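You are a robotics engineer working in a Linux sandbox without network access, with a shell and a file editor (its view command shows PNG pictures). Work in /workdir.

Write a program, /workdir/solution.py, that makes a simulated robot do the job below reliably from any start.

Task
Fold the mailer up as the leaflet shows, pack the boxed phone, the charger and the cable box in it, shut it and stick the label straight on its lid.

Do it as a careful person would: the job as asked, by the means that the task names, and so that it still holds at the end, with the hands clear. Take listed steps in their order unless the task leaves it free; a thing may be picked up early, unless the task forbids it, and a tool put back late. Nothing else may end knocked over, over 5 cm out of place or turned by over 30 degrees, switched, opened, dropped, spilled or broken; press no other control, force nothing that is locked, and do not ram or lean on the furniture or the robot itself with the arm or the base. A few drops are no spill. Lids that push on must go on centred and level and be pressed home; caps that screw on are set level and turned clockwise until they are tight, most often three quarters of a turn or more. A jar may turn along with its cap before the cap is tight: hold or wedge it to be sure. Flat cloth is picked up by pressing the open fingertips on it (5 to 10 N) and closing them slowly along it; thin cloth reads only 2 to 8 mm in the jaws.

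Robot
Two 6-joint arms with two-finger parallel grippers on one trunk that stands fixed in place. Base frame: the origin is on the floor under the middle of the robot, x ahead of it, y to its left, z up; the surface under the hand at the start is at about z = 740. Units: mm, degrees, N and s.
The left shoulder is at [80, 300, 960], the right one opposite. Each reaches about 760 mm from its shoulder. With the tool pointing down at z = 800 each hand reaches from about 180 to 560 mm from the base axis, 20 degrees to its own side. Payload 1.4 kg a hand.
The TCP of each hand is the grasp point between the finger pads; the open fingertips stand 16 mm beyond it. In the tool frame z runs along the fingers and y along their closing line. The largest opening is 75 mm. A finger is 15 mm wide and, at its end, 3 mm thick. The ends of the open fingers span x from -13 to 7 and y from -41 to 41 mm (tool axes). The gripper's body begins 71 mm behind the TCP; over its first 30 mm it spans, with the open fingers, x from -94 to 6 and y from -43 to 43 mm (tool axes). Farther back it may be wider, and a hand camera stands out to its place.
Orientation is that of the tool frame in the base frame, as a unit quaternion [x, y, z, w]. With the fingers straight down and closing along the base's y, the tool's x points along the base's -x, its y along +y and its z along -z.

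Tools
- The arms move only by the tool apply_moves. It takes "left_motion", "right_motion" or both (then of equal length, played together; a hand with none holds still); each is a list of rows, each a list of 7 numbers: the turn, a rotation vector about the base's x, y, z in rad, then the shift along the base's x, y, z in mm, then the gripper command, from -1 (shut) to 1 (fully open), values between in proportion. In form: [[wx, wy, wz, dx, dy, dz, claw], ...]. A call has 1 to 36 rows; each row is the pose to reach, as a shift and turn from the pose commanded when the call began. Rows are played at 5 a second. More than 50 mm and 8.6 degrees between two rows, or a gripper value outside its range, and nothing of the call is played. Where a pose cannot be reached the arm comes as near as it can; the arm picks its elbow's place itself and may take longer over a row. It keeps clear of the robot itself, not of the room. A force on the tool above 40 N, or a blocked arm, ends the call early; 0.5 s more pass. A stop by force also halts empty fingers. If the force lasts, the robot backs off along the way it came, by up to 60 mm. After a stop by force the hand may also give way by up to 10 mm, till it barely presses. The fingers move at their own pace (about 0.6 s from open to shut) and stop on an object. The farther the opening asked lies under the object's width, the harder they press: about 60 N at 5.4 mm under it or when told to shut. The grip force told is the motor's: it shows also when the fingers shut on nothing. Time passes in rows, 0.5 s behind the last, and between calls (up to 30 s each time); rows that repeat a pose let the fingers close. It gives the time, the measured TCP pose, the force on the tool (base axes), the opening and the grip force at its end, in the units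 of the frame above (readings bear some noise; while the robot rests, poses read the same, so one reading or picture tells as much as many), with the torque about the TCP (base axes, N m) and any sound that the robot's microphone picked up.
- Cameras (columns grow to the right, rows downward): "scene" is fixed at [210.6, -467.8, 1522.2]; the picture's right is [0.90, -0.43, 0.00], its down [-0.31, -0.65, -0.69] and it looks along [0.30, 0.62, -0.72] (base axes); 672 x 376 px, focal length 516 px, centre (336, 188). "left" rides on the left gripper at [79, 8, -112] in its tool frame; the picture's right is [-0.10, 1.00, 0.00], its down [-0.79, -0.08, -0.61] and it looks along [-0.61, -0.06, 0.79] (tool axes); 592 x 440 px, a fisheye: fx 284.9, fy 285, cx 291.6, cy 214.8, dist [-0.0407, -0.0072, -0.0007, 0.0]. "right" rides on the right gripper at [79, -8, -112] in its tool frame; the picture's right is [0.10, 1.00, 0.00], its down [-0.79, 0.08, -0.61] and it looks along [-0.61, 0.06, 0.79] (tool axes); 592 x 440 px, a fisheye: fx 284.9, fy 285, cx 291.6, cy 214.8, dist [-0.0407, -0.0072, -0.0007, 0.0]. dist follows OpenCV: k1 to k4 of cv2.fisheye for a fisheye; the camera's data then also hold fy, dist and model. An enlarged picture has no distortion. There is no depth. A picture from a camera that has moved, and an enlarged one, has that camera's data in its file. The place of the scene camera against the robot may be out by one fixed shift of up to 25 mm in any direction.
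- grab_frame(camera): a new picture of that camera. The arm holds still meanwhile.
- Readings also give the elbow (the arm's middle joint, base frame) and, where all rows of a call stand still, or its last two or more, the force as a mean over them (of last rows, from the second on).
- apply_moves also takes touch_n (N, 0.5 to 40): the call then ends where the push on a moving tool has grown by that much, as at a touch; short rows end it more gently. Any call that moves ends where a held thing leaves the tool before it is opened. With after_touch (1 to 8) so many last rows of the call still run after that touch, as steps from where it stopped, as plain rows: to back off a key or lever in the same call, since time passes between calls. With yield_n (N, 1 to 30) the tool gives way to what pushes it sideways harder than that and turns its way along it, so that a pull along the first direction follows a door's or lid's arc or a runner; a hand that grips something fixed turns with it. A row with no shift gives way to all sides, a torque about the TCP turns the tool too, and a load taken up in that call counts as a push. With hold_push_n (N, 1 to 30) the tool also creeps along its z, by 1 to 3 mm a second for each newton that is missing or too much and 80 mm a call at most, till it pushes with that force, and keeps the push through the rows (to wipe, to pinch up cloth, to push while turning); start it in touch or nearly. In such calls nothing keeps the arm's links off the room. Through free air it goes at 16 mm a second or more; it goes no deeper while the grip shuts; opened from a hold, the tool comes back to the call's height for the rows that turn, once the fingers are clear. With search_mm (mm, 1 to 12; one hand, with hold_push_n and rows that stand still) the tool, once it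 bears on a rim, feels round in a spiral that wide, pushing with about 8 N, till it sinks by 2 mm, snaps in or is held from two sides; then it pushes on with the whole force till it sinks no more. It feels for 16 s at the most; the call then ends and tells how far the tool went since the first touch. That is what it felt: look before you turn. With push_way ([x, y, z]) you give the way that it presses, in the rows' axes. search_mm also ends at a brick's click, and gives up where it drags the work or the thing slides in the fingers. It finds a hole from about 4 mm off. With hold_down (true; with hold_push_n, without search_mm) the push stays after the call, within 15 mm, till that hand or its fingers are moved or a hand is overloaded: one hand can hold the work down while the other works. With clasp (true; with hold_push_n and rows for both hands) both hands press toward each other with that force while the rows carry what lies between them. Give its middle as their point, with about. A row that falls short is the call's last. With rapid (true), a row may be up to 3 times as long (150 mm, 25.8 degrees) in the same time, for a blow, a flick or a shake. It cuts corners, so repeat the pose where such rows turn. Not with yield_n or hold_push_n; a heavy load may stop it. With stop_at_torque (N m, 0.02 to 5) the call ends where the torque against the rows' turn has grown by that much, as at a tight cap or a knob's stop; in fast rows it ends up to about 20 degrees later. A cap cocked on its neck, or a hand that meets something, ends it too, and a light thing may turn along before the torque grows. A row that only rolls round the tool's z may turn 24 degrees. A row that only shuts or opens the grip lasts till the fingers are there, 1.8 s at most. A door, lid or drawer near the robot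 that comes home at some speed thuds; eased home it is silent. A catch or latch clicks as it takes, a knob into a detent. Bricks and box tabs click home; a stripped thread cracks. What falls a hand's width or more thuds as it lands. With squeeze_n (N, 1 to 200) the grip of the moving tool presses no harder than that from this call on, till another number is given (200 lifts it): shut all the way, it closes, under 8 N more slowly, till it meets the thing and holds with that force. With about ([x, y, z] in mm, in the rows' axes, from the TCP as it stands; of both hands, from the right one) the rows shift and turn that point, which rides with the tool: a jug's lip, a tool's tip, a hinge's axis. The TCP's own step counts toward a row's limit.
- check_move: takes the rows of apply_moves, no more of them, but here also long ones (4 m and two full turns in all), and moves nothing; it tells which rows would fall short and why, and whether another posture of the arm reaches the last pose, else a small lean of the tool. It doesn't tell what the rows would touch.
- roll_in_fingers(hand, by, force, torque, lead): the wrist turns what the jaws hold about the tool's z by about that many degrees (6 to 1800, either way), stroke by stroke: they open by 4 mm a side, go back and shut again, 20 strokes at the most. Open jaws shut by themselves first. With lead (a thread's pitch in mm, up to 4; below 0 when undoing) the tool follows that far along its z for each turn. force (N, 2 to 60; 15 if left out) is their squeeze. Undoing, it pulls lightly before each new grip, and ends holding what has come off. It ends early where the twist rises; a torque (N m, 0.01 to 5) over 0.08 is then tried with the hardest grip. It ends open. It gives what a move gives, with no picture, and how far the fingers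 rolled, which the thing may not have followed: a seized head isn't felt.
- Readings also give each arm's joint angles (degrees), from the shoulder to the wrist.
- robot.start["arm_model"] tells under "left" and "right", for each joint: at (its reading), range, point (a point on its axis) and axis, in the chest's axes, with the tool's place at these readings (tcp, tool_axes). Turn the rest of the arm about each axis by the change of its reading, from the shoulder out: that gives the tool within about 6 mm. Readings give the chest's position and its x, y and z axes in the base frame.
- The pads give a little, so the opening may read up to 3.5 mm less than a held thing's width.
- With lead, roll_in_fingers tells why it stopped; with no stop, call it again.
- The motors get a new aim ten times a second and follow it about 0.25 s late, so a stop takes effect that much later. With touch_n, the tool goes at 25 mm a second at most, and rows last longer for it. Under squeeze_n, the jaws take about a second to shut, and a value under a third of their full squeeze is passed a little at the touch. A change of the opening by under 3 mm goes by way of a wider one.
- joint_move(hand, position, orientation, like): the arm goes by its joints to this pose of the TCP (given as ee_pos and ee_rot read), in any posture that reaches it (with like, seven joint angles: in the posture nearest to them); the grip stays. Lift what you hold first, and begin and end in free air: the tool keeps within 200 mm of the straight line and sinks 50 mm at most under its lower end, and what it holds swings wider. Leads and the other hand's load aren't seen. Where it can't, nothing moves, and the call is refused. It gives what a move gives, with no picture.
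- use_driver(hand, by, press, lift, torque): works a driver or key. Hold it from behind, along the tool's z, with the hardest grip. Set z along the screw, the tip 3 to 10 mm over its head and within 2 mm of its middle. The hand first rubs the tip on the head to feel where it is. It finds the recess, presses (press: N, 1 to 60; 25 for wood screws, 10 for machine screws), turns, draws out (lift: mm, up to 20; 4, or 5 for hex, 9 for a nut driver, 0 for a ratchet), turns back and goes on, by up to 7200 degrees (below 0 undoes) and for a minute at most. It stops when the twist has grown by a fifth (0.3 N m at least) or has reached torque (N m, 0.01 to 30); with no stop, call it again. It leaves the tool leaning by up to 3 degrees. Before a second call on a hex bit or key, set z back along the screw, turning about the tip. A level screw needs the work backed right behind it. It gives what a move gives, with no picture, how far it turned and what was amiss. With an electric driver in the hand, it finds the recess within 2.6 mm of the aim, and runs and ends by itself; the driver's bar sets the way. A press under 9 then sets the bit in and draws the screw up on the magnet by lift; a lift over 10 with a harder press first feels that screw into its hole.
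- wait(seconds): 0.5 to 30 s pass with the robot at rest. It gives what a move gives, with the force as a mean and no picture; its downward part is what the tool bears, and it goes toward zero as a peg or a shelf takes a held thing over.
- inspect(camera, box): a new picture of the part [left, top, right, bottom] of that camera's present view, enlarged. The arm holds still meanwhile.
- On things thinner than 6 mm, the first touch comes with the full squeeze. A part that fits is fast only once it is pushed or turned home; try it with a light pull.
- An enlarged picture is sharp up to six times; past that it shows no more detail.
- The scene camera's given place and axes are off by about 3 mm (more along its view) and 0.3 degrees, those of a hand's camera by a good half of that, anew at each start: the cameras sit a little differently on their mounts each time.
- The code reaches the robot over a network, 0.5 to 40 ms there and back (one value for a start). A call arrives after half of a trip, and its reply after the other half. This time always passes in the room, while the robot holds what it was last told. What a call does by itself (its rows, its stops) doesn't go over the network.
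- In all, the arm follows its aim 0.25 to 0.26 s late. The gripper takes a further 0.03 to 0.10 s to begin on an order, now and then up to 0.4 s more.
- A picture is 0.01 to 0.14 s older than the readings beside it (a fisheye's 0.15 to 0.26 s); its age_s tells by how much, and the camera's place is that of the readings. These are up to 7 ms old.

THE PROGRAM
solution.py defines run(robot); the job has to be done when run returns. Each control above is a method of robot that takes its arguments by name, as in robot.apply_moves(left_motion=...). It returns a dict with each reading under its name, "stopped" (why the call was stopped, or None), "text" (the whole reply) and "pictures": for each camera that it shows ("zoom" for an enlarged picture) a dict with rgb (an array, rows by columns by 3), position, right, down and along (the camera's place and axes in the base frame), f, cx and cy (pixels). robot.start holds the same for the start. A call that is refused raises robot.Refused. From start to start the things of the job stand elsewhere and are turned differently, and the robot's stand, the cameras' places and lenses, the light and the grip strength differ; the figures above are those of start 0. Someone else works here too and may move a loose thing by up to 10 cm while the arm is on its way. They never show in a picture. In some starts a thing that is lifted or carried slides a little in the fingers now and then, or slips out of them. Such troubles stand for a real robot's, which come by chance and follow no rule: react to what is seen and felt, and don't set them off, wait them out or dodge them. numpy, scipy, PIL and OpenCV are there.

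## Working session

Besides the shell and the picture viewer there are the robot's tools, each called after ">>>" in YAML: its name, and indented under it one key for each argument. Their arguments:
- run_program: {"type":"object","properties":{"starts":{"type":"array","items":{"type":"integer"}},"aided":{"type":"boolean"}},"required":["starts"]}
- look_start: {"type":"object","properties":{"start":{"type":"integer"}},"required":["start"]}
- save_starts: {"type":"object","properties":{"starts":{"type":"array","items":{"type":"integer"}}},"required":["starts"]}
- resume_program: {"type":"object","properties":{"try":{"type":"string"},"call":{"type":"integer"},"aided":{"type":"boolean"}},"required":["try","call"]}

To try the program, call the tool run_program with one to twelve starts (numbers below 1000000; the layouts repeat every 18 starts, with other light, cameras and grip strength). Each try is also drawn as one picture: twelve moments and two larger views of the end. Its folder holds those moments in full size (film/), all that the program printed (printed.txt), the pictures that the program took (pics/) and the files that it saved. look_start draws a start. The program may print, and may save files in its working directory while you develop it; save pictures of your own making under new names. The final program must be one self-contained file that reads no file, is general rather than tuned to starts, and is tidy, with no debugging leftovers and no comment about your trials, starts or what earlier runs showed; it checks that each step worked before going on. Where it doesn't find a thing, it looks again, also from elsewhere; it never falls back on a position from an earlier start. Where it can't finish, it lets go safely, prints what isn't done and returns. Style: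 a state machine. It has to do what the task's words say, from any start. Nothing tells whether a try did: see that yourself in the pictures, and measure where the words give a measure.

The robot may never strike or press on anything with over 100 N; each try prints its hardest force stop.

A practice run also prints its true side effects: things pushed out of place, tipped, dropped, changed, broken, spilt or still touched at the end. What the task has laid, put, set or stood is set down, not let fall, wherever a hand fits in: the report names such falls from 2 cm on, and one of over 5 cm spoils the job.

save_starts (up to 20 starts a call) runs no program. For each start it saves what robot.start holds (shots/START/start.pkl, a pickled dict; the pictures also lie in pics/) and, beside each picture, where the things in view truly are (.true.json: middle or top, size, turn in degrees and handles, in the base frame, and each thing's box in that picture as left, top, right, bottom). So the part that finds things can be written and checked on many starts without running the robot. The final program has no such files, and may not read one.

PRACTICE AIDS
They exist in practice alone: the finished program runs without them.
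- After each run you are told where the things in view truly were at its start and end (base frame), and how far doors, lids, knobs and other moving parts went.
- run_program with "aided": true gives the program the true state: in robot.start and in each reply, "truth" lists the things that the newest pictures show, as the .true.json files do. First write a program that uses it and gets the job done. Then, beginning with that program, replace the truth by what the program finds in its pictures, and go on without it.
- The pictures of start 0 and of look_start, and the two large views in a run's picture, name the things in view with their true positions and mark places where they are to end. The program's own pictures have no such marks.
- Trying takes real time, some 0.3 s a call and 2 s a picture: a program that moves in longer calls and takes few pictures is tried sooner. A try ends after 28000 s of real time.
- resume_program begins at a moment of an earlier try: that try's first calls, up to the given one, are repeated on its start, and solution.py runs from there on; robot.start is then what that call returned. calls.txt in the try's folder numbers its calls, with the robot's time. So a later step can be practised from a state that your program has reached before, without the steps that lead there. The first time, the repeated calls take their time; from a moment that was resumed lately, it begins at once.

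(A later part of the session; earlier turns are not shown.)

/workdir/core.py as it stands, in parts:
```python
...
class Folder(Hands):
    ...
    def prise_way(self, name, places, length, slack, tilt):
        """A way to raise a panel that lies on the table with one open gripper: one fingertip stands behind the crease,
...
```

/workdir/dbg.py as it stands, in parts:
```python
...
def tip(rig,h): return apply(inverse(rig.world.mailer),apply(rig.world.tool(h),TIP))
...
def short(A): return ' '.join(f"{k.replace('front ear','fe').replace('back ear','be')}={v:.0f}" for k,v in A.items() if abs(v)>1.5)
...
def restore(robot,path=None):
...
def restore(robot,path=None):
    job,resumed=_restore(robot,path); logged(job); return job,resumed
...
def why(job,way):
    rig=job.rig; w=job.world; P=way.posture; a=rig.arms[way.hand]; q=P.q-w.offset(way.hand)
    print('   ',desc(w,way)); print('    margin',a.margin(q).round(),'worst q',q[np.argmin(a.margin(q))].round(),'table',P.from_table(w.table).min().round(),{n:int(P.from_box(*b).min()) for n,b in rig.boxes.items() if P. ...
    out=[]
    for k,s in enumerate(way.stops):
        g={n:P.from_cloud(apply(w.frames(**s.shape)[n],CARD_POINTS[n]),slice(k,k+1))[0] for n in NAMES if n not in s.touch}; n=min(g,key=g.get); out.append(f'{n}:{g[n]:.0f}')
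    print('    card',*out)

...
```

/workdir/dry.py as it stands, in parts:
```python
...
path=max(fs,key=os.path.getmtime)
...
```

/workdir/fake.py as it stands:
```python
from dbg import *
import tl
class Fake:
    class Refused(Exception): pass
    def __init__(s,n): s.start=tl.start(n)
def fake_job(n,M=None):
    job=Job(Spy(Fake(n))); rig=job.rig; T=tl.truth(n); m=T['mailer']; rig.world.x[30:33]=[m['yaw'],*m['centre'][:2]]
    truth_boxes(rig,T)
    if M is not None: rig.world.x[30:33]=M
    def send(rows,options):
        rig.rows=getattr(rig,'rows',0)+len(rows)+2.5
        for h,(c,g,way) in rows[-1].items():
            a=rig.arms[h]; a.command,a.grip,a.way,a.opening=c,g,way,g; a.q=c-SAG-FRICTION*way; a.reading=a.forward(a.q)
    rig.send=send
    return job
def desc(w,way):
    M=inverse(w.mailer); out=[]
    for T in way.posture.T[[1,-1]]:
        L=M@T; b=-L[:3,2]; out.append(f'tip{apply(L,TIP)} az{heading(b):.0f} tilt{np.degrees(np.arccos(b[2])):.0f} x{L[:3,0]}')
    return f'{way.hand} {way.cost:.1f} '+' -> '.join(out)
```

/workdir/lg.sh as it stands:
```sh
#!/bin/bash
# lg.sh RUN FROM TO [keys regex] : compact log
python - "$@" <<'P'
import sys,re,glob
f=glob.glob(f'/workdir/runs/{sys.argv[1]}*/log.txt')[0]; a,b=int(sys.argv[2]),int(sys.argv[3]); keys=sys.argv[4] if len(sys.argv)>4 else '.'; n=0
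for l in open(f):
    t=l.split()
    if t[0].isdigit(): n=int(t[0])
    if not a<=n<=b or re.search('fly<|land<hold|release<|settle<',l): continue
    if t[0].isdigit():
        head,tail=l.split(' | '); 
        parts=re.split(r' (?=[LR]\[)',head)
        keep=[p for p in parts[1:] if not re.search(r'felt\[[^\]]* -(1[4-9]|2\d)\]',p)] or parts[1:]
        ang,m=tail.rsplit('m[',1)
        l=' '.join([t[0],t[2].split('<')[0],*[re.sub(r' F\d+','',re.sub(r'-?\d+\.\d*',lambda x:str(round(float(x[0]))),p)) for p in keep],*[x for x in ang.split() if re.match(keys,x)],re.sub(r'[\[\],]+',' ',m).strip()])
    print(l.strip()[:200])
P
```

```bash
cd /workdir; cp solution.py sol_keep.py; cat > solution.py <<'EOF'
import sys; sys.path.insert(0,'/workdir')
from dbg import *
def run(robot):
    job,resumed=restore(robot); rig=job.rig; w=rig.world; f=job.folder; robot=rig.robot
    print(short(w.angles),w.x[30:34],tip(rig,'left'),tip(rig,'right'),rig.busy)
    for e in 'LR':
      for t in (30,35,40):
        way=f.prise_way('inner'+e,[(-25,8)],56.7,6,t); why(job,way)
EOF
python dry.py 054_start10 203 2>&1 | tail -22; cp sol_keep.py solution.py; cat src/c_room.py
```

```text
front=80 back=78 lid=-18 flap=2 feR=88 beR=91 feL=93 beL=95 [-93.4 370.1  -9.3 738.8] [-116.9   64.8   54.8] [ -2.3 -36.   16.7] set()
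    left 1.7 tip[-189. -10. 1.] az-105 tilt10 x[ 0. -1. -0.2] -> tip[-182. -10. 18.] az-20 tilt29 x[-0.1 -1. -0.1]
    margin [58. 57. 57. 61. 57. 51. 44.] worst q [ 33.  42. 100.  44. 119.  32.] table 19.0 {}
    card wingL:23 wingL:13 wingL:13 wingL:12 wingL:10 wingL:7 front earL:3
    left 4.9 tip[-189. 0. 1.] az-99 tilt16 x[ 0. -1. -0.3] -> tip[-180. 0. 21.] az-27 tilt36 x[-0.1 -1. -0.2]
    margin [54. 53. 53. 57. 55. 47. 39.] worst q [ 36.  42. 101.  42. 126.  32.] table 17.0 {}
    card wingL:29 wingL:19 wingL:19 wingL:15 wingL:12 wingL:7 front earL:-2
    right 113.7 tip[-190. -2. 2.] az-96 tilt23 x[-0. 0.9 0.4] -> tip[-178. -2. 24.] az-34 tilt43 x[0.2 0.9 0.3]
    margin [7. 7. 7. 7. 7. 8. 9.] worst q [  67.   63.   64.   34.  108. -111.] table 10.0 {'phone': 12}
    card front:41 front:33 front:33 front:23 front:12 front earL:1 front earL:-5
    right 4.0 tip[189. 13. 2.] az-83 tilt19 x[-0. -0.9 -0.3] -> tip[182. 13. 19.] az-143 tilt33 x[ 0.2 -0.9 -0.3]
    margin [44. 43. 43. 47. 52. 49. 42.] worst q [ 34.  35. 112.  30. 123.  32.] table 18.0 {'feeder': 19}
    card wingR:31 wingR:17 wingR:17 wingR:14 wingR:11 wingR:8 front earR:1
    right 107.8 tip[189. 10. 2.] az-82 tilt18 x[-0. -1. -0.3] -> tip[180. 10. 21.] az-150 tilt36 x[ 0.2 -1. -0.3]
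    margin [45. 44. 44. 49. 54. 46. 39.] worst q [ 36.  39. 106.  37. 126.  36.] table 17.0 {'feeder': 17}
    card wingR:27 wingR:15 wingR:15 wingR:14 wingR:9 lid:4 front earR:-4
    left 115.4 tip[190. -4. 2.] az-85 tilt25 x[0. 0.9 0.4] -> tip[178. -4. 24.] az-143 tilt44 x[-0.3 0.9 0.3]
    margin [5. 5. 5. 4. 5. 6. 8.] worst q [  68.   63.   67.   32.  110. -114.] table 9.0 {}
    card front:41 front:33 front:33 front earR:23 front earR:11 front earR:-1 front earR:-6
dry ok 2.435304123

# ---------------------------------------------------------------- keeping clear

DEPTHS = vec(0, 25, 56, 73, 87)                     # along a finger, from its end
HEELS = vec(-5, -28, -57, -94, -94)                 # tool x of its sloping edge there
THICKNESS = vec(1.8, 5.5, 18, 26, 26)
CROSSBAR = pose((0, 0, 861)), vec(156, 460, 35)


def box_distance(P, centre, half):
    d = np.abs(P - centre) - half
    return np.sqrt((np.maximum(d, 0) ** 2).sum(-1)) + np.minimum(d.max(-1), 0)


def gripper_distance(P, opening):
    """Distance of points, given in the tool frame, from the gripper; below 0 within it."""
    x, y, z = P[..., 0], np.abs(P[..., 1]), P[..., 2]
    depth, across = 16 - z, y - opening / 2
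    sideways = np.maximum(x - 7, 0.72 * (np.interp(depth, DEPTHS, HEELS) - x))
    outward = np.maximum(-across, 0.95 * (across - np.interp(depth, DEPTHS, THICKNESS)))
    lengthwise = np.maximum(-depth, depth - 87)
    parts = [(sideways, outward, lengthwise), (np.abs(x + 43.5) - 50.5, y - 46, np.abs(z + 84) - 18),
             (np.hypot(x + 44, y) - 31, np.abs(z + 150) - 50, -99), (np.abs(x - 45) - 50, y - 20, np.abs(z + 112) - 16)]
    best = np.inf
    for a, b, c in parts:
        outside = np.sqrt(np.maximum(a, 0) ** 2 + np.maximum(b, 0) ** 2 + np.maximum(c, 0) ** 2)
        best = np.minimum(best, outside + np.minimum(np.maximum(np.maximum(a, b), c), 0))
    return best


def gripper_points():
    """Points on the gripper, fingertips first, and how far each moves along y for a millimetre of opening."""
    rows = []
    for depth in (0, 20, 38, 56, 73, 87):
        heel, thick = np.interp(depth, DEPTHS, HEELS), np.interp(depth, DEPTHS, THICKNESS)
        rows += [(x, s * thick, 16 - depth, s / 2) for s in (1, -1) for x in np.linspace(heel, 7, 2 + depth // 30)]
    rows += [(x, y, z, 0) for x in (-94, -44, 7) for y in (-46, 0, 46) for z in (-66, -101)]
    rows += [(x, y, z, 0) for x in (35, 65, 95) for y in (-20, 20) for z in (-96, -128)]
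    rows = np.array(rows, float)
    return rows[:, :3], np.outer(rows[:, 3], (0, 1, 0))


GRIPPER_AT, GRIPPER_OPENS = gripper_points()
TIPS = 4
# Balls round the arm: the joint that each rides behind, its place from that joint with the arm upright, its radius.
BALLS = [(1, 0, 0, 90, 45), (1, 0, 0, 180, 42), (2, 0, 0, 0, 52), (2, -60, 0, 55, 50), (2, -60, 0, 120, 36),
         (2, -60, 0, 180, 36), (3, 0, 0, 0, 44), (3, -35, 0, 35, 38), (3, 0, 0, 74, 42), (3, -45, 0, 74, 36),
         (3, -75, 0, 74, 36)]
BALL_JOINT, BALL_AT, BALL_SIZE = np.array(BALLS)[:, 0], np.array(BALLS, float)[:, 1:4], vec(*np.array(BALLS)[:, 4], 36)


def card_points(step=8.0):
    """Points all over each panel, in the middle of the card."""
    points = {}
    for name, panel in PANELS.items():
        poly = panel["poly"]
        grid = np.mgrid[poly[:, 0].min():poly[:, 0].max():step, poly[:, 1].min():poly[:, 1].max():step].reshape(2, -1).T
        rim = [np.linspace(a, b, int(np.linalg.norm(b - a) / 6) + 1, endpoint=False) for a, b in zip(poly, np.roll(poly, -1, 0))]
        P = np.concatenate([grid[inside(poly, grid)], *rim])
        points[name] = np.column_stack([P, np.zeros(len(P))])
    return points


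CARD_POINTS = card_points()


def card_cloud(frames, skip=()):
    return np.concatenate([apply(frames[name], CARD_POINTS[name]) for name in NAMES if name not in skip] or [np.zeros((1, 3))])


class Posture:
    """An arm and its gripper at a series of true joint angles."""

    def __init__(self, arm, q, opening):
        self.q = np.atleast_2d(q)
        self.opening = np.broadcast_to(np.asarray(opening, float), len(self.q))[:, None]
        self.T, joints, turns = arm.chain(self.q)
        self.points = self.outward(GRIPPER_AT + GRIPPER_OPENS * self.opening[..., None])
        balls = joints[:, BALL_JOINT] + np.einsum("nkij,kj->nki", turns[:, BALL_JOINT], BALL_AT)
        self.balls = np.concatenate([balls, self.outward(vec(-44, 0, -130)[None, None])], 1)

    def outward(self, P):
        return P @ self.T[:, :3, :3].transpose(0, 2, 1) + self.T[:, None, :3, 3]

    def distance(self, P, pick=slice(None)):
        """From the gripper, at each pose, to each of the points."""
        return gripper_distance((P - self.T[pick, None, :3, 3]) @ self.T[pick, :3, :3], self.opening[pick])

    def from_box(self, T, half):
        def distance(P):
            return box_distance((P - T[:3, 3]) @ T[:3, :3], 0, half)
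        return np.minimum(distance(self.points).min(1), (distance(self.balls) - BALL_SIZE).min(1))

    def from_table(self, z, tips=False):
        return np.minimum(self.points[:, 0 if tips else TIPS:, 2].min(1), (self.balls[..., 2] - BALL_SIZE).min(1)) - z

    def from_cloud(self, P, pick=slice(None)):
        balls = np.linalg.norm(self.balls[pick, 6:, None] - P[::7], axis=-1).min(2) - BALL_SIZE[6:]
        return np.minimum(self.distance(P, pick).min(1), balls.min(1)) - HALF_CARD

    def from_arm(self, other):
        gaps = (np.linalg.norm(self.balls[:, :, None] - other.balls[:, None], axis=-1) - BALL_SIZE - BALL_SIZE[:, None]).min((1, 2))
        for a, b in ((self, other), (other, self)):
            gaps = np.minimum(gaps, np.minimum(a.distance(b.points).min(1), (a.distance(b.balls) - BALL_SIZE).min(1)))
        return gaps


def shortfall(value, least, good):
    """Cost of a margin: nothing from good on, growing below that, prohibitive under least."""
    value = np.min(value)
    return 4 * (max(good - value, 0) / (good - least)) ** 2 + (PROHIBITIVE + least - value if value < least else 0)


PROHIBITIVE = 100.0


def search(cost, bounds, rng, count, rival=np.inf):
    """Random search within bounds, narrowed round the best finds unless these are far worse than a rival's cost.
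    cost(x) gives a cost and a result; the best such pair is returned."""
    low, high = np.array(bounds, float).T
    found = []
    for spread, keep in ((None, 0), (0.18, 6), (0.09, 4), (0.04, 2)):
        if spread is None:
            tried = rng.uniform(low, high, (count, len(low)))
        elif found[0][0] > rival + 2 * PROHIBITIVE:
            break
        else:
            seeds = np.array([x for _, _, x in found[:keep]])
            tried = seeds[rng.integers(keep, size=count // 2)] + rng.normal(size=(count // 2, len(low))) * spread * (high - low)
        found += [(*cost(x), x) for x in np.clip(tried, low, high)]
        found.sort(key=lambda item: item[0])
    return found[0][:2]


def find_path(start, goal, free, low, high, rng):
    """Joint angles to pass through from start to goal, by two growing trees. free(a, b) tests a straight piece."""
    if free(start, goal):
        return [goal]
    trees = [[(start, None)], [(goal, None)]]
    for attempt in range(600):
        grown, other = trees[attempt % 2], trees[1 - attempt % 2]
        aim = np.clip(start + (goal - start) * rng.uniform() + rng.normal(size=6) * vec(20, 20, 20, 25, 25, 35), low, high)
        near = min(grown, key=lambda node: np.linalg.norm(node[0] - aim))
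        aim = near[0] + (aim - near[0]) * min(1, rng.uniform(10, 40) / np.linalg.norm(aim - near[0]))
        if not free(near[0], aim):
            continue
        grown.append((aim, near))
        link = min(other, key=lambda node: np.linalg.norm(node[0] - aim))
        if free(aim, link[0]):
            halves = []
            for node in (grown[-1], link):
                halves.append([])
                while node:
                    halves[-1].append(node[0])
                    node = node[1]
            first, second = halves[::-1] if attempt % 2 else halves
            path, k = first[::-1] + second, 0
            while k < len(path) - 2:
                if free(path[k], path[k + 2]):
                    del path[k + 1]
                else:
                    k += 1
            return path[1:]
    return None
```

```bash
cd /workdir; sed -i 's/\[(-8,8)\],56.7,6,40/[(-12,8)],56.7,6,31/' solution.py; python dry.py 054_start10 203 2>&1 | tail -5
```

```text
roll R 3.1 right 2.8 tip[236. -29. 5.] az-26 tilt42 x[-0. -0.9 -0.4] -> tip[ 93. -59. 80.] az-90 tilt21 x[ 0. -0.9 -0.4] 
  hold  tip[ 9. -34. 2.] az-169 tilt26 x[ 0.1 -1. -0.1]
rollR

dry ok 7.677001794
```

>>> resume_program:
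  try: "054_start10"
  call: 203
  aided: true

```text
start 10: the program ran to its end; ended at 627 s after 94 calls; force stops 2, the hardest at 42 N; side effects: wm box left side is still touched; wm box left inner is still touched; wm box flap is still touched; picture: runs/058_start10/film.png
truly, at the start (base frame, mm): mailer middle [359.0, -2.0, 741.0], turned -91.0 degrees; boxed phone middle [293.0, 288.0, 750.0], turned -84.0 degrees; mailer inside top [363.0, -2.0, 743.0], turned -91.0 degrees; charger middle [450.0, 286.0, 753.0], turned 91.0 degrees; cable box middle [505.0, 185.0, 749.0], turned 11.0 degrees; label middle [465.0, -295.0, 815.0], turned -103.0 degrees; mailer right outer wall middle [357.0, -128.0, 741.0], turned to -0.0 degrees (shut 90.0, open 0.0); mailer left inner wall middle [363.0, 190.0, 741.0], turned to 0.0 degrees (shut 90.0, open 0.0); mailer right front ear middle [272.0, -118.0, 741.0], turned to -0.0 degrees (shut 90.0, open 0.0); mailer right wall top middle [357.0, -160.0, 741.0], turned to 0.0 degrees (shut 90.0, open 0.0); mailer left wall top middle [362.0, 157.0, 741.0], turned to 0.0 degrees (shut 90.0, open 0.0); mailer front wall middle [273.0, 0.0, 741.0], turned to 0.0 degrees (shut 90.0, open 0.0); mailer right inner wall middle [356.0, -193.0, 741.0], turned to 0.0 degrees (shut 90.0, open 0.0); mailer left outer wall middle [362.0, 124.0, 741.0], turned to -0.0 degrees (shut 90.0, open 0.0); mailer left front ear middle [276.0, 118.0, 741.0], turned to -0.0 degrees (shut 90.0, open 0.0); mailer right back ear middle [443.0, -121.0, 741.0], turned to 0.0 degrees (shut 90.0, open 0.0)
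truly, at the end (base frame, mm): mailer middle [350.0, 9.0, 742.0], turned -170.0 degrees; boxed phone middle [293.0, 288.0, 750.0], turned -84.0 degrees; mailer inside top [351.0, 5.0, 743.0], turned -170.0 degrees; charger middle [450.0, 286.0, 753.0], turned 91.0 degrees; cable box middle [505.0, 185.0, 749.0], turned 11.0 degrees; label middle [465.0, -295.0, 815.0], turned -103.0 degrees; mailer left wall top middle [441.0, 26.0, 803.0], turned to 57.7 degrees (shut 90.0, open 0.0); mailer left inner wall middle [439.0, 25.0, 775.0], turned to 121.7 degrees (shut 90.0, open 0.0); mailer left outer wall middle [445.0, 27.0, 772.0], turned to 90.5 degrees (shut 90.0, open 0.0); mailer left front ear middle [435.0, 62.0, 773.0], turned to 90.0 degrees (shut 90.0, open 0.0); mailer left back ear middle [448.0, -10.0, 774.0], turned to 90.0 degrees (shut 90.0, open 0.0); mailer right lid wing middle [268.0, -128.0, 782.0], turned to -13.4 degrees (shut 90.0, open 0.0); mailer tuck flap middle [387.0, -188.0, 769.0], turned to 0.6 degrees (shut 90.0, open 0.0); mailer front wall middle [339.0, 70.0, 771.0], turned to 81.4 degrees (shut 90.0, open 0.0); mailer back wall middle [361.0, -52.0, 771.0], turned to 81.5 degrees (shut 90.0, open 0.0); mailer left lid wing middle [477.0, -91.0, 787.0], turned to -0.1 degrees (shut 90.0, open 0.0)
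truly, parts that move: mailer right outer wall turns from 90 (shut) to 0 (open) degrees: -0 at the start, -0.2 to 0.3 on the way, -0 at the end; mailer left inner wall turns from 90 (shut) to 0 (open) degrees: 0 at the start, -0.1 to 125.3 on the way, 121.7 at the end; mailer right front ear turns from 90 (shut) to 0 (open) degrees: -0 at the start, -0 to 87.7 on the way, 87.3 at the end; mailer right wall top turns from 90 (shut) to 0 (open) degrees: 0 at the start, -0.2 to 10.1 on the way, 0.7 at the end; mailer left wall top turns from 90 (shut) to 0 (open) degrees: 0 at the start, -3 to 58.3 on the way, 57.7 at the end; mailer front wall turns from 90 (shut) to 0 (open) degrees: 0 at the start, 0 to 81.4 on the way, 81.4 at the end; mailer right inner wall turns from 90 (shut) to 0 (open) degrees: 0 at the start, -0.7 to 22.9 on the way, 8.3 at the end; mailer left outer wall turns from 90 (shut) to 0 (open) degrees: -0 at the start, -0.2 to 94.3 on the way, 90.5 at the end
left 2.3 tip[-189. -7. 1.] az-103 tilt11 x[ 0. -1. -0.2] -> tip[-182. -7. 19.] az-22 tilt30 x[-0.1 -1. -0.2]
prise #216 true: innerL=8 feL=93 beL=95 front=80 back=74 lid=-18 [372, -8, 742, -92, 0] L[-178.2   -8.    35.9] R[287.9 -35.  174.6]
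  mailer moved [-94.2 370.9  -6.6]
roll L 1.0 left 0.8 tip[-236. 15. 5.] az-153 tilt41 x[ 0. -0.9 -0.4] -> tip[-93. -16. 80.] az-90 tilt21 x[-0. -0.9 -0.4] 
  hold  tip[ 39. -17. 2.] az-68 tilt15 x[-0.7 -0.7 -0.1]
STOPPED 242 stopped in row 2 (left hand): the force on the tool passed its limit at 40 N (the readings are from after the stop); the commanded pose is now the measured one
the move was stopped: stopped in row 2 (left hand): the force on the tool passed its limit at 40 N (the readings are from after the stop); the commanded pose is now the measured one
== CK sideL call 244 t=524 cpu=5
right 4.9 tip[190. 8. 1.] az-82 tilt18 x[-0. -1. -0.3] -> tip[182. 8. 19.] az-146 tilt33 x[ 0.1 -1. -0.3]
STOPPED 251 stopped in row 1 (left hand): the held thing left the tool; the commanded pose is now the measured one
prise #264 true: topL=32 innerL=124 outerL=90 feL=90 beL=90 feR=87 beR=91 [377, -16, 741, -97, 0] L[-87.2  14.7  39.7] R[171.6   1.6  32.2]
  mailer moved [-95.8 367.7 -16.8]
right 4.4 tip[189. 13. 2.] az-82 tilt18 x[-0. -1. -0.3] -> tip[181. 13. 19.] az-146 tilt33 x[ 0.2 -1. -0.3]
prise #278 true: topL=32 innerL=124 outerL=90 feL=90 beL=90 beR=91 feR=87 [377, -16, 741, -97, 0] L[-89.8   7.5  39.8] R[174.   10.5  35. ]
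right 4.6 tip[189. 10. 1.] az-81 tilt16 x[-0. -1. -0.3] -> tip[182. 10. 19.] az-149 tilt32 x[ 0.1 -1. -0.2]
prise #291 true: topL=32 innerL=124 outerL=90 feL=90 beL=90 innerR=8 beR=91 feR=87 [377, -16, 741, -97, 0] L[-92.1  11.   39.8] R[174.9   8.5  34.7]
  mailer moved [-95.9 370.7 -22.2]
roll R 1.4 right 1.0 tip[236. -21. 6.] az-25 tilt44 x[-0. -0.9 -0.4] -> tip[ 93. -52. 80.] az-90 tilt22 x[ 0. -0.9 -0.4] 
  hold  tip[-40. 15. 4.] az-156 tilt31 x[-0.9 -0. -0.5]
STOPPED 296 stopped in row 12 (left hand): the force on the tool passed its limit at 42 N (the readings are from after the stop); the commanded pose is now the measured one
the move was stopped: stopped in row 12 (left hand): the force on the tool passed its limit at 42 N (the readings are from after the stop); the commanded pose is now the measured one
== CK sideR call 297 t=627 cpu=9
```

```bash
cd /workdir; ./lg.sh 058 204 400 'outer|top|inner' | grep -v "^fit" | cut -c1-130
```

```text
207 land L[-188 -7 7] e[2 0 0] felt[0 0 0] o73/0 371  -4 -93  0
209 land L[-192 -5 0] e[-2 1 2] felt[-1 0 -19] o72/0 371  -4 -93  0
210 prise L[-193 -4 0 ] e[-3 2 2] felt[-1 0 -19] o64/8 372  1 -93  0
211 prise L[-186 -2 17] e[-4 4 -1] felt[-1 0 -19] o60/8 innerL=22 topL=13 372  1 -93  0
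213 prise L[-194 -4 9] e[-8 2 -1] felt[-3 0 -19] o59/15 innerL=18 372  0 -93  0
214 prise L[-190 -6 11] e[-5 1 1] felt[1 0 1] o73/0 innerL=8 372  -7 -93  0
215 prise L[-178 -8 36] e[2 3 2 ] felt[0 0 -1] o73/0 innerL=8 372  -8 -92  0
219 hold R[38 -17 20] e[-1 0 2] felt[0 0 -2] innerL=8 372  -8 -92  0
224 roll L[-235 12 5 ] e[1 -2 0] felt[0 0 0] innerL=8 372  -8 -92  0
225 braced L[-221 16 2] e[-10 1 -3] felt[4 1 -2] innerL=7 372  -8 -92  0
226 braced L[-216 19 13] e[-17 4 -3 ] felt[8 1 -3] innerL=15 topL=5 372  -8 -93  0
227 braced L[-200 36 23] e[-29 21 3] felt[13 2 -8] innerL=23 topL=8 376  -16 -96  0
228 braced L[-151 30 39] e[0 16 10] felt[5 0 -4] innerL=53 topL=23 outerL=14 376  -17 -97  0
229 braced L[-126 28 56] e[5 14 10] felt[3 0 -3] innerL=63 topL=34 outerL=35 377  -17 -97  0
230 braced L[-94 27 74] e[14 12 12] felt[1 0 -2] innerL=53 topL=29 outerL=67 377  -17 -97  0
231 braced L[-82 20 88] e[10 6 4] felt[1 0 -1] innerL=41 topL=21 outerL=75 377  -17 -97  0
232 braced L[-69 19 86] e[7 4 2] felt[1 0 -1] innerL=42 topL=22 outerL=83 377  -17 -97  0
233 braced L[-82 15 74 ] e[13 6 2 ] felt[-1 -1 -1] o50/1 innerL=58 topL=29 outerL=82 377  -17 -97  0
234 braced L[-80 14 58] e[12 4 1] felt[-1 0 -2] o56/0 topL=34 innerL=73 outerL=84 377  -17 -97  0
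235 braced L[-70 14 52] e[17 4 6] felt[-1 0 -4] o48/1 topL=30 innerL=79 outerL=91 377  -17 -97  0
236 braced L[-69 13 50] e[18 4 4] felt[-1 0 -6] o48/0 topL=27 innerL=82 outerL=93 377  -16 -97  0
237 braced L[-68 12 48] e[13 3 10] felt[1 2 -13] o39/16 topL=10 innerL=101 outerL=94 377  -16 -97  0
238 braced L[-69 12 47] e[13 2 9] felt[1 2 -21] o39/14 R[39 -20 -1] e[4 0 -1] felt[-2 1 -20] topL=10 innerL=102 outerL=94 377  -16
239 braced L[-70 11 47] e[12 2 9] felt[1 2 -23] o39/12 R[39 -20 -1] e[4 0 -1] felt[-2 1 -20] topL=10 innerL=103 outerL=94 377  -16
240 braced L[-73 8 41] e[8 -1 13] felt[1 3 -27] o37/24 R[40 -20 -1] e[5 0 -1] felt[-2 1 -20] topL=3 innerL=112 outerL=93 377  -16 
241 braced L[-76 9 40] e[9 -1 21] felt[2 5 -31] o33/32 topL=-3 innerL=122 outerL=92 377  -16 -97  0
242 braced L[-80 15 39] e[0 0 0] felt[-1 -1 5] o21/42 R[39 -17 2] e[0 0 0] felt[1 -2 5] topL=24 innerL=125 outerL=90 377  -16 -97 
243 release R[44 -36 77] e[-2 -1 -1] felt[1 0 2] topL=30 innerL=123 outerL=90 377  -16 -97  0
247 land R[190 4 4] e[0 -3 -2] felt[0 0 2] o72/0 topL=30 innerL=124 outerL=90 377  -17 -97  0
250 land R[191 5 -1] e[1 -2 1] felt[1 2 -21] o72/0 topL=31 innerL=124 outerL=90 377  -17 -97  0
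252 prise R[201 4 -4] e[11 -3 -1] felt[0 1 -19] o48/0 topL=33 innerL=123 outerL=90 377  -17 -97  0
252 prise R[201 4 -4] e[11 -3 -1] felt[0 1 -19] o48/0 topL=33 innerL=123 outerL=90 377  -17 -97  0
253 prise R[193 8 4] e[3 1 -2] felt[0 -1 2] o48/0 topL=33 innerL=124 outerL=90 377  -16 -97  0
254 land R[184 8 4] e[0 1 -2 ] felt[0 -1 2] o73/0 topL=33 innerL=124 outerL=90 377  -17 -97  0
257 land R[189 0 -4 ] e[4 -8 -2] felt[1 2 -20] o72/0 topL=32 innerL=124 outerL=90 377  -16 -97  0
258 prise R[193 1 -4] e[8 -7 -2] felt[0 2 -20] o55/8 topL=32 innerL=124 outerL=90 377  -16 -97  0
259 prise R[181 4 12] e[5 -4 -6] felt[1 1 -18] o47/0 topL=32 innerL=124 outerL=90 377  -16 -97  0
261 prise R[189 2 6] e[9 -6 -4] felt[2 0 -18] o48/0 topL=32 innerL=124 outerL=90 377  -16 -97  0
262 prise R[196 4 13] e[16 -3 2] felt[-2 0 0] o73/0 topL=32 innerL=124 outerL=90 377  -16 -97  0
263 prise R[172 2 32] e[-3 2 -1] felt[0 0 2] o73/0 topL=32 innerL=124 outerL=90 377  -16 -97  0
267 land R[187 16 8] e[-3 3 2] felt[0 0 -1] o73/0 topL=32 innerL=124 outerL=90 377  -16 -97  0
271 land R[190 14 -1] e[1 1 1] felt[1 1 -19] o72/0 topL=32 innerL=124 outerL=90 377  -16 -97  0
272 prise R[194 14 -1] e[5 1 1 ] felt[0 1 -19] o59/6 topL=32 innerL=124 outerL=90 377  -16 -97  0
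273 prise R[180 14 12] e[-1 0 -6] felt[1 0 -17] o48/0 topL=32 innerL=124 outerL=90 377  -17 -97  0
275 prise R[188 12 6] e[2 -1 -4] felt[3 0 -18] o48/0 topL=32 innerL=124 outerL=90 377  -17 -97  0
276 prise R[196 15 13] e[11 2 3] felt[-2 -1 0] o72/0 topL=32 innerL=124 outerL=90 377  -16 -97  0
277 prise R[174 10 35 ] e[-6 5 2] felt[1 0 -1] o72/0 topL=32 innerL=124 outerL=90 377  -16 -97  0
281 land R[188 8 5] e[-1 -2 -1] felt[0 0 1] o72/0 topL=32 innerL=124 outerL=90 377  -16 -97  0
284 land R[190 11 -2] e[0 2 1] felt[1 1 -19] o72/0 topL=32 innerL=124 outerL=90 377  -16 -97  0
285 prise R[192 11 -2] e[2 1 1] felt[1 1 -18] o62/7 topL=32 innerL=124 outerL=90 377  -16 -97  0
286 prise R[181 13 15] e[0 3 -3] felt[1 1 -18] o59/7 topL=31 innerL=124 innerR=22 outerL=90 topR=10 377  -16 -97  0
288 prise R[189 11 7] e[4 2 -2] felt[2 0 -18] o59/10 topL=31 innerL=124 innerR=15 outerL=90 377  -16 -97  0
289 prise R[193 12 12] e[8 3 2] felt[-1 -1 -1] o73/0 topL=32 innerL=124 outerL=90 innerR=8 377  -16 -97  0
290 prise R[175 8 35] e[-5 6 2] felt[1 0 -1] o73/0 topL=32 innerL=124 outerL=90 innerR=8 377  -16 -97  0
294 hold L[-49 56 42] e[-9 41 21] felt[4 0 -5] o14/58 topL=57 innerL=122 outerL=90 351  10 -169  1
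```

```bash
cd /workdir; grep -E "^(23[2-9]|24[0-3]) " runs/058_start10/log.txt | cut -c1-260 | sed 's/braced<roll //'; ls runs/058_start10/ runs/058_start10/film runs/058_start10/pics
```

```text
232 t509 L[-68.8 18.8 86.2] e[7.2 4.2 1.7] felt[1 0 -1] F8 R[39.2 -20.3 -1.1] e[4.4 -0.7 -0.5] felt[-3 1 -20] F23 | innerL=42 topL=22 front=80 feR=87 outerL=83 beL=94 feL=93 beR=91 back=74 m[377, -17][-97, 0]
233 t510 L[-81.6 15.3 74. ] e[13.4 5.8 2. ] felt[-1 -1 -1] F8 o50.4/1 R[39.3 -20.4 -1.1] e[4.5 -0.8 -0.5] felt[-2 1 -20] F22 | innerL=58 topL=29 front=80 outerL=82 feR=87 feL=93 beL=94 beR=91 back=74 m[377, -17][-97, 0]
234 t511 L[-79.6 13.7 57.8] e[12.4 4.1 0.8] felt[-1 0 -2] F5 o56.4/0 R[39.3 -20.4 -1.1] e[4.5 -0.8 -0.5] felt[-2 1 -20] F23 | topL=34 innerL=73 outerL=84 feL=93 beL=94 front=80 feR=87 beR=91 back=74 m[377, -17][-97, 0]
235 t513 L[-70.3 13.7 52.1] e[16.7 4.2 6.1] felt[-1 0 -4] F8 o47.6/1 R[39.2 -20.4 -1.1] e[4.4 -0.8 -0.5] felt[-2 1 -20] F22 | topL=30 innerL=79 outerL=91 feL=93 beL=111 front=80 feR=87 beR=91 back=76 m[377, -17][-97, 0]
236 t514 L[-69.1 13. 49.9] e[17.9 3.5 3.9] felt[-1 0 -6] F8 o47.6/0 R[39.2 -20.3 -1.1] e[4.4 -0.7 -0.5] felt[-2 1 -20] F22 | topL=27 innerL=82 outerL=93 feL=108 beL=115 front=80 feR=87 beR=91 back=77 m[377, -16][-97, 0]
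237 t515 L[-68.1 12.5 48.3] e[13.4 3. 10.3] felt[1 2 -13] F17 o39.4/16 R[39.2 -20.2 -1.1] e[4.4 -0.6 -0.5] felt[-2 1 -20] F23 | topL=10 innerL=101 outerL=94 feL=115 beL=112 front=79 feR=87 beR=91 back=77 m[377, -16][-97, 0]
238 t516 L[-68.9 11.7 47.2] e[12.6 2.2 9.2] felt[1 2 -21] F23 o39.2/14 R[39.2 -20. -1.2] e[4.4 -0.5 -0.6] felt[-2 1 -20] F22 | topL=10 innerL=102 outerL=94 feL=114 beL=110 front=79 feR=87 beR=91 back=77 m[377, -16][-97, 0]
239 t517 L[-69.5 11.4 46.7] e[12. 1.9 8.7] felt[1 2 -23] F26 o38.8/12 R[39.2 -20. -1.2] e[4.4 -0.5 -0.6] felt[-2 1 -20] F23 | topL=10 innerL=103 outerL=94 feL=113 beL=109 front=79 feR=87 beR=91 back=77 m[377, -16][-97, 0]
240 t518 L[-73.4 8.4 41.2] e[8.1 -1.1 13.2] felt[1 3 -27] F31 o36.8/24 R[39.7 -20.1 -1.3] e[4.9 -0.5 -0.8] felt[-2 1 -20] F23 | topL=3 innerL=112 outerL=93 feL=108 beL=105 front=79 feR=87 beR=91 back=77 m[377, -16][-97, 0]
241 t520 L[-75.9 8.9 40.4] e[8.6 -0.6 21.4] felt[2 5 -31] F36 o32.8/32 R[39.9 -20.2 -1.4] e[5.1 -0.6 -0.9] felt[-2 1 -20] F22 | topL=-3 innerL=122 outerL=92 feL=101 beL=98 front=79 feR=87 beR=91 back=76 m[377, -16][-97, 0]
242 t521 L[-80.3 14.8 38.6] e[0. 0. 0.] felt[-1 -1 5] F5 o21.0/42 R[39. -16.7 2.1] e[0. 0. 0.] felt[1 -2 5] F6 | topL=24 innerL=125 outerL=90 feL=90 beL=90 front=79 feR=87 beR=91 back=77 m[377, -16][-97, 0]
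243 t523 release R[43.7 -35.6 76.8] e[-2. -1. -0.7] felt[1 0 2] F4 | topL=30 innerL=123 outerL=90 feL=90 beL=90 front=79 feR=87 beR=91 back=78 m[377, -16][-97, 0]
runs/058_start10/:
calls.txt
film
film.png
fit_206.png
fit_217.png
fit_223.png
fit_246.png
fit_266.png
fit_280.png
fit_292.png
log.txt
look_216.pkl
look_264.pkl
look_278.pkl
look_291.pkl
pics
printed.txt
solution.py

runs/058_start10/film:
00_448s.png
01_474s.png
02_474s.png
03_500s.png
04_528s.png
05_528s.png
06_556s.png
07_556s.png
08_586s.png
09_620s.png
10_620s.png
11_627s.png

runs/058_start10/pics:
250_left.json
250_left.png
261_left.json
261_left.png
262_left.json
262_left.png
268_left.json
268_left.png
293_right.json
293_right.png
312_right.json
312_right.png
314_right.json
314_right.png
327_right.json
327_right.png
329_right.json
329_right.png
340_right.json
340_right.png
341_right.json
341_right.png
```

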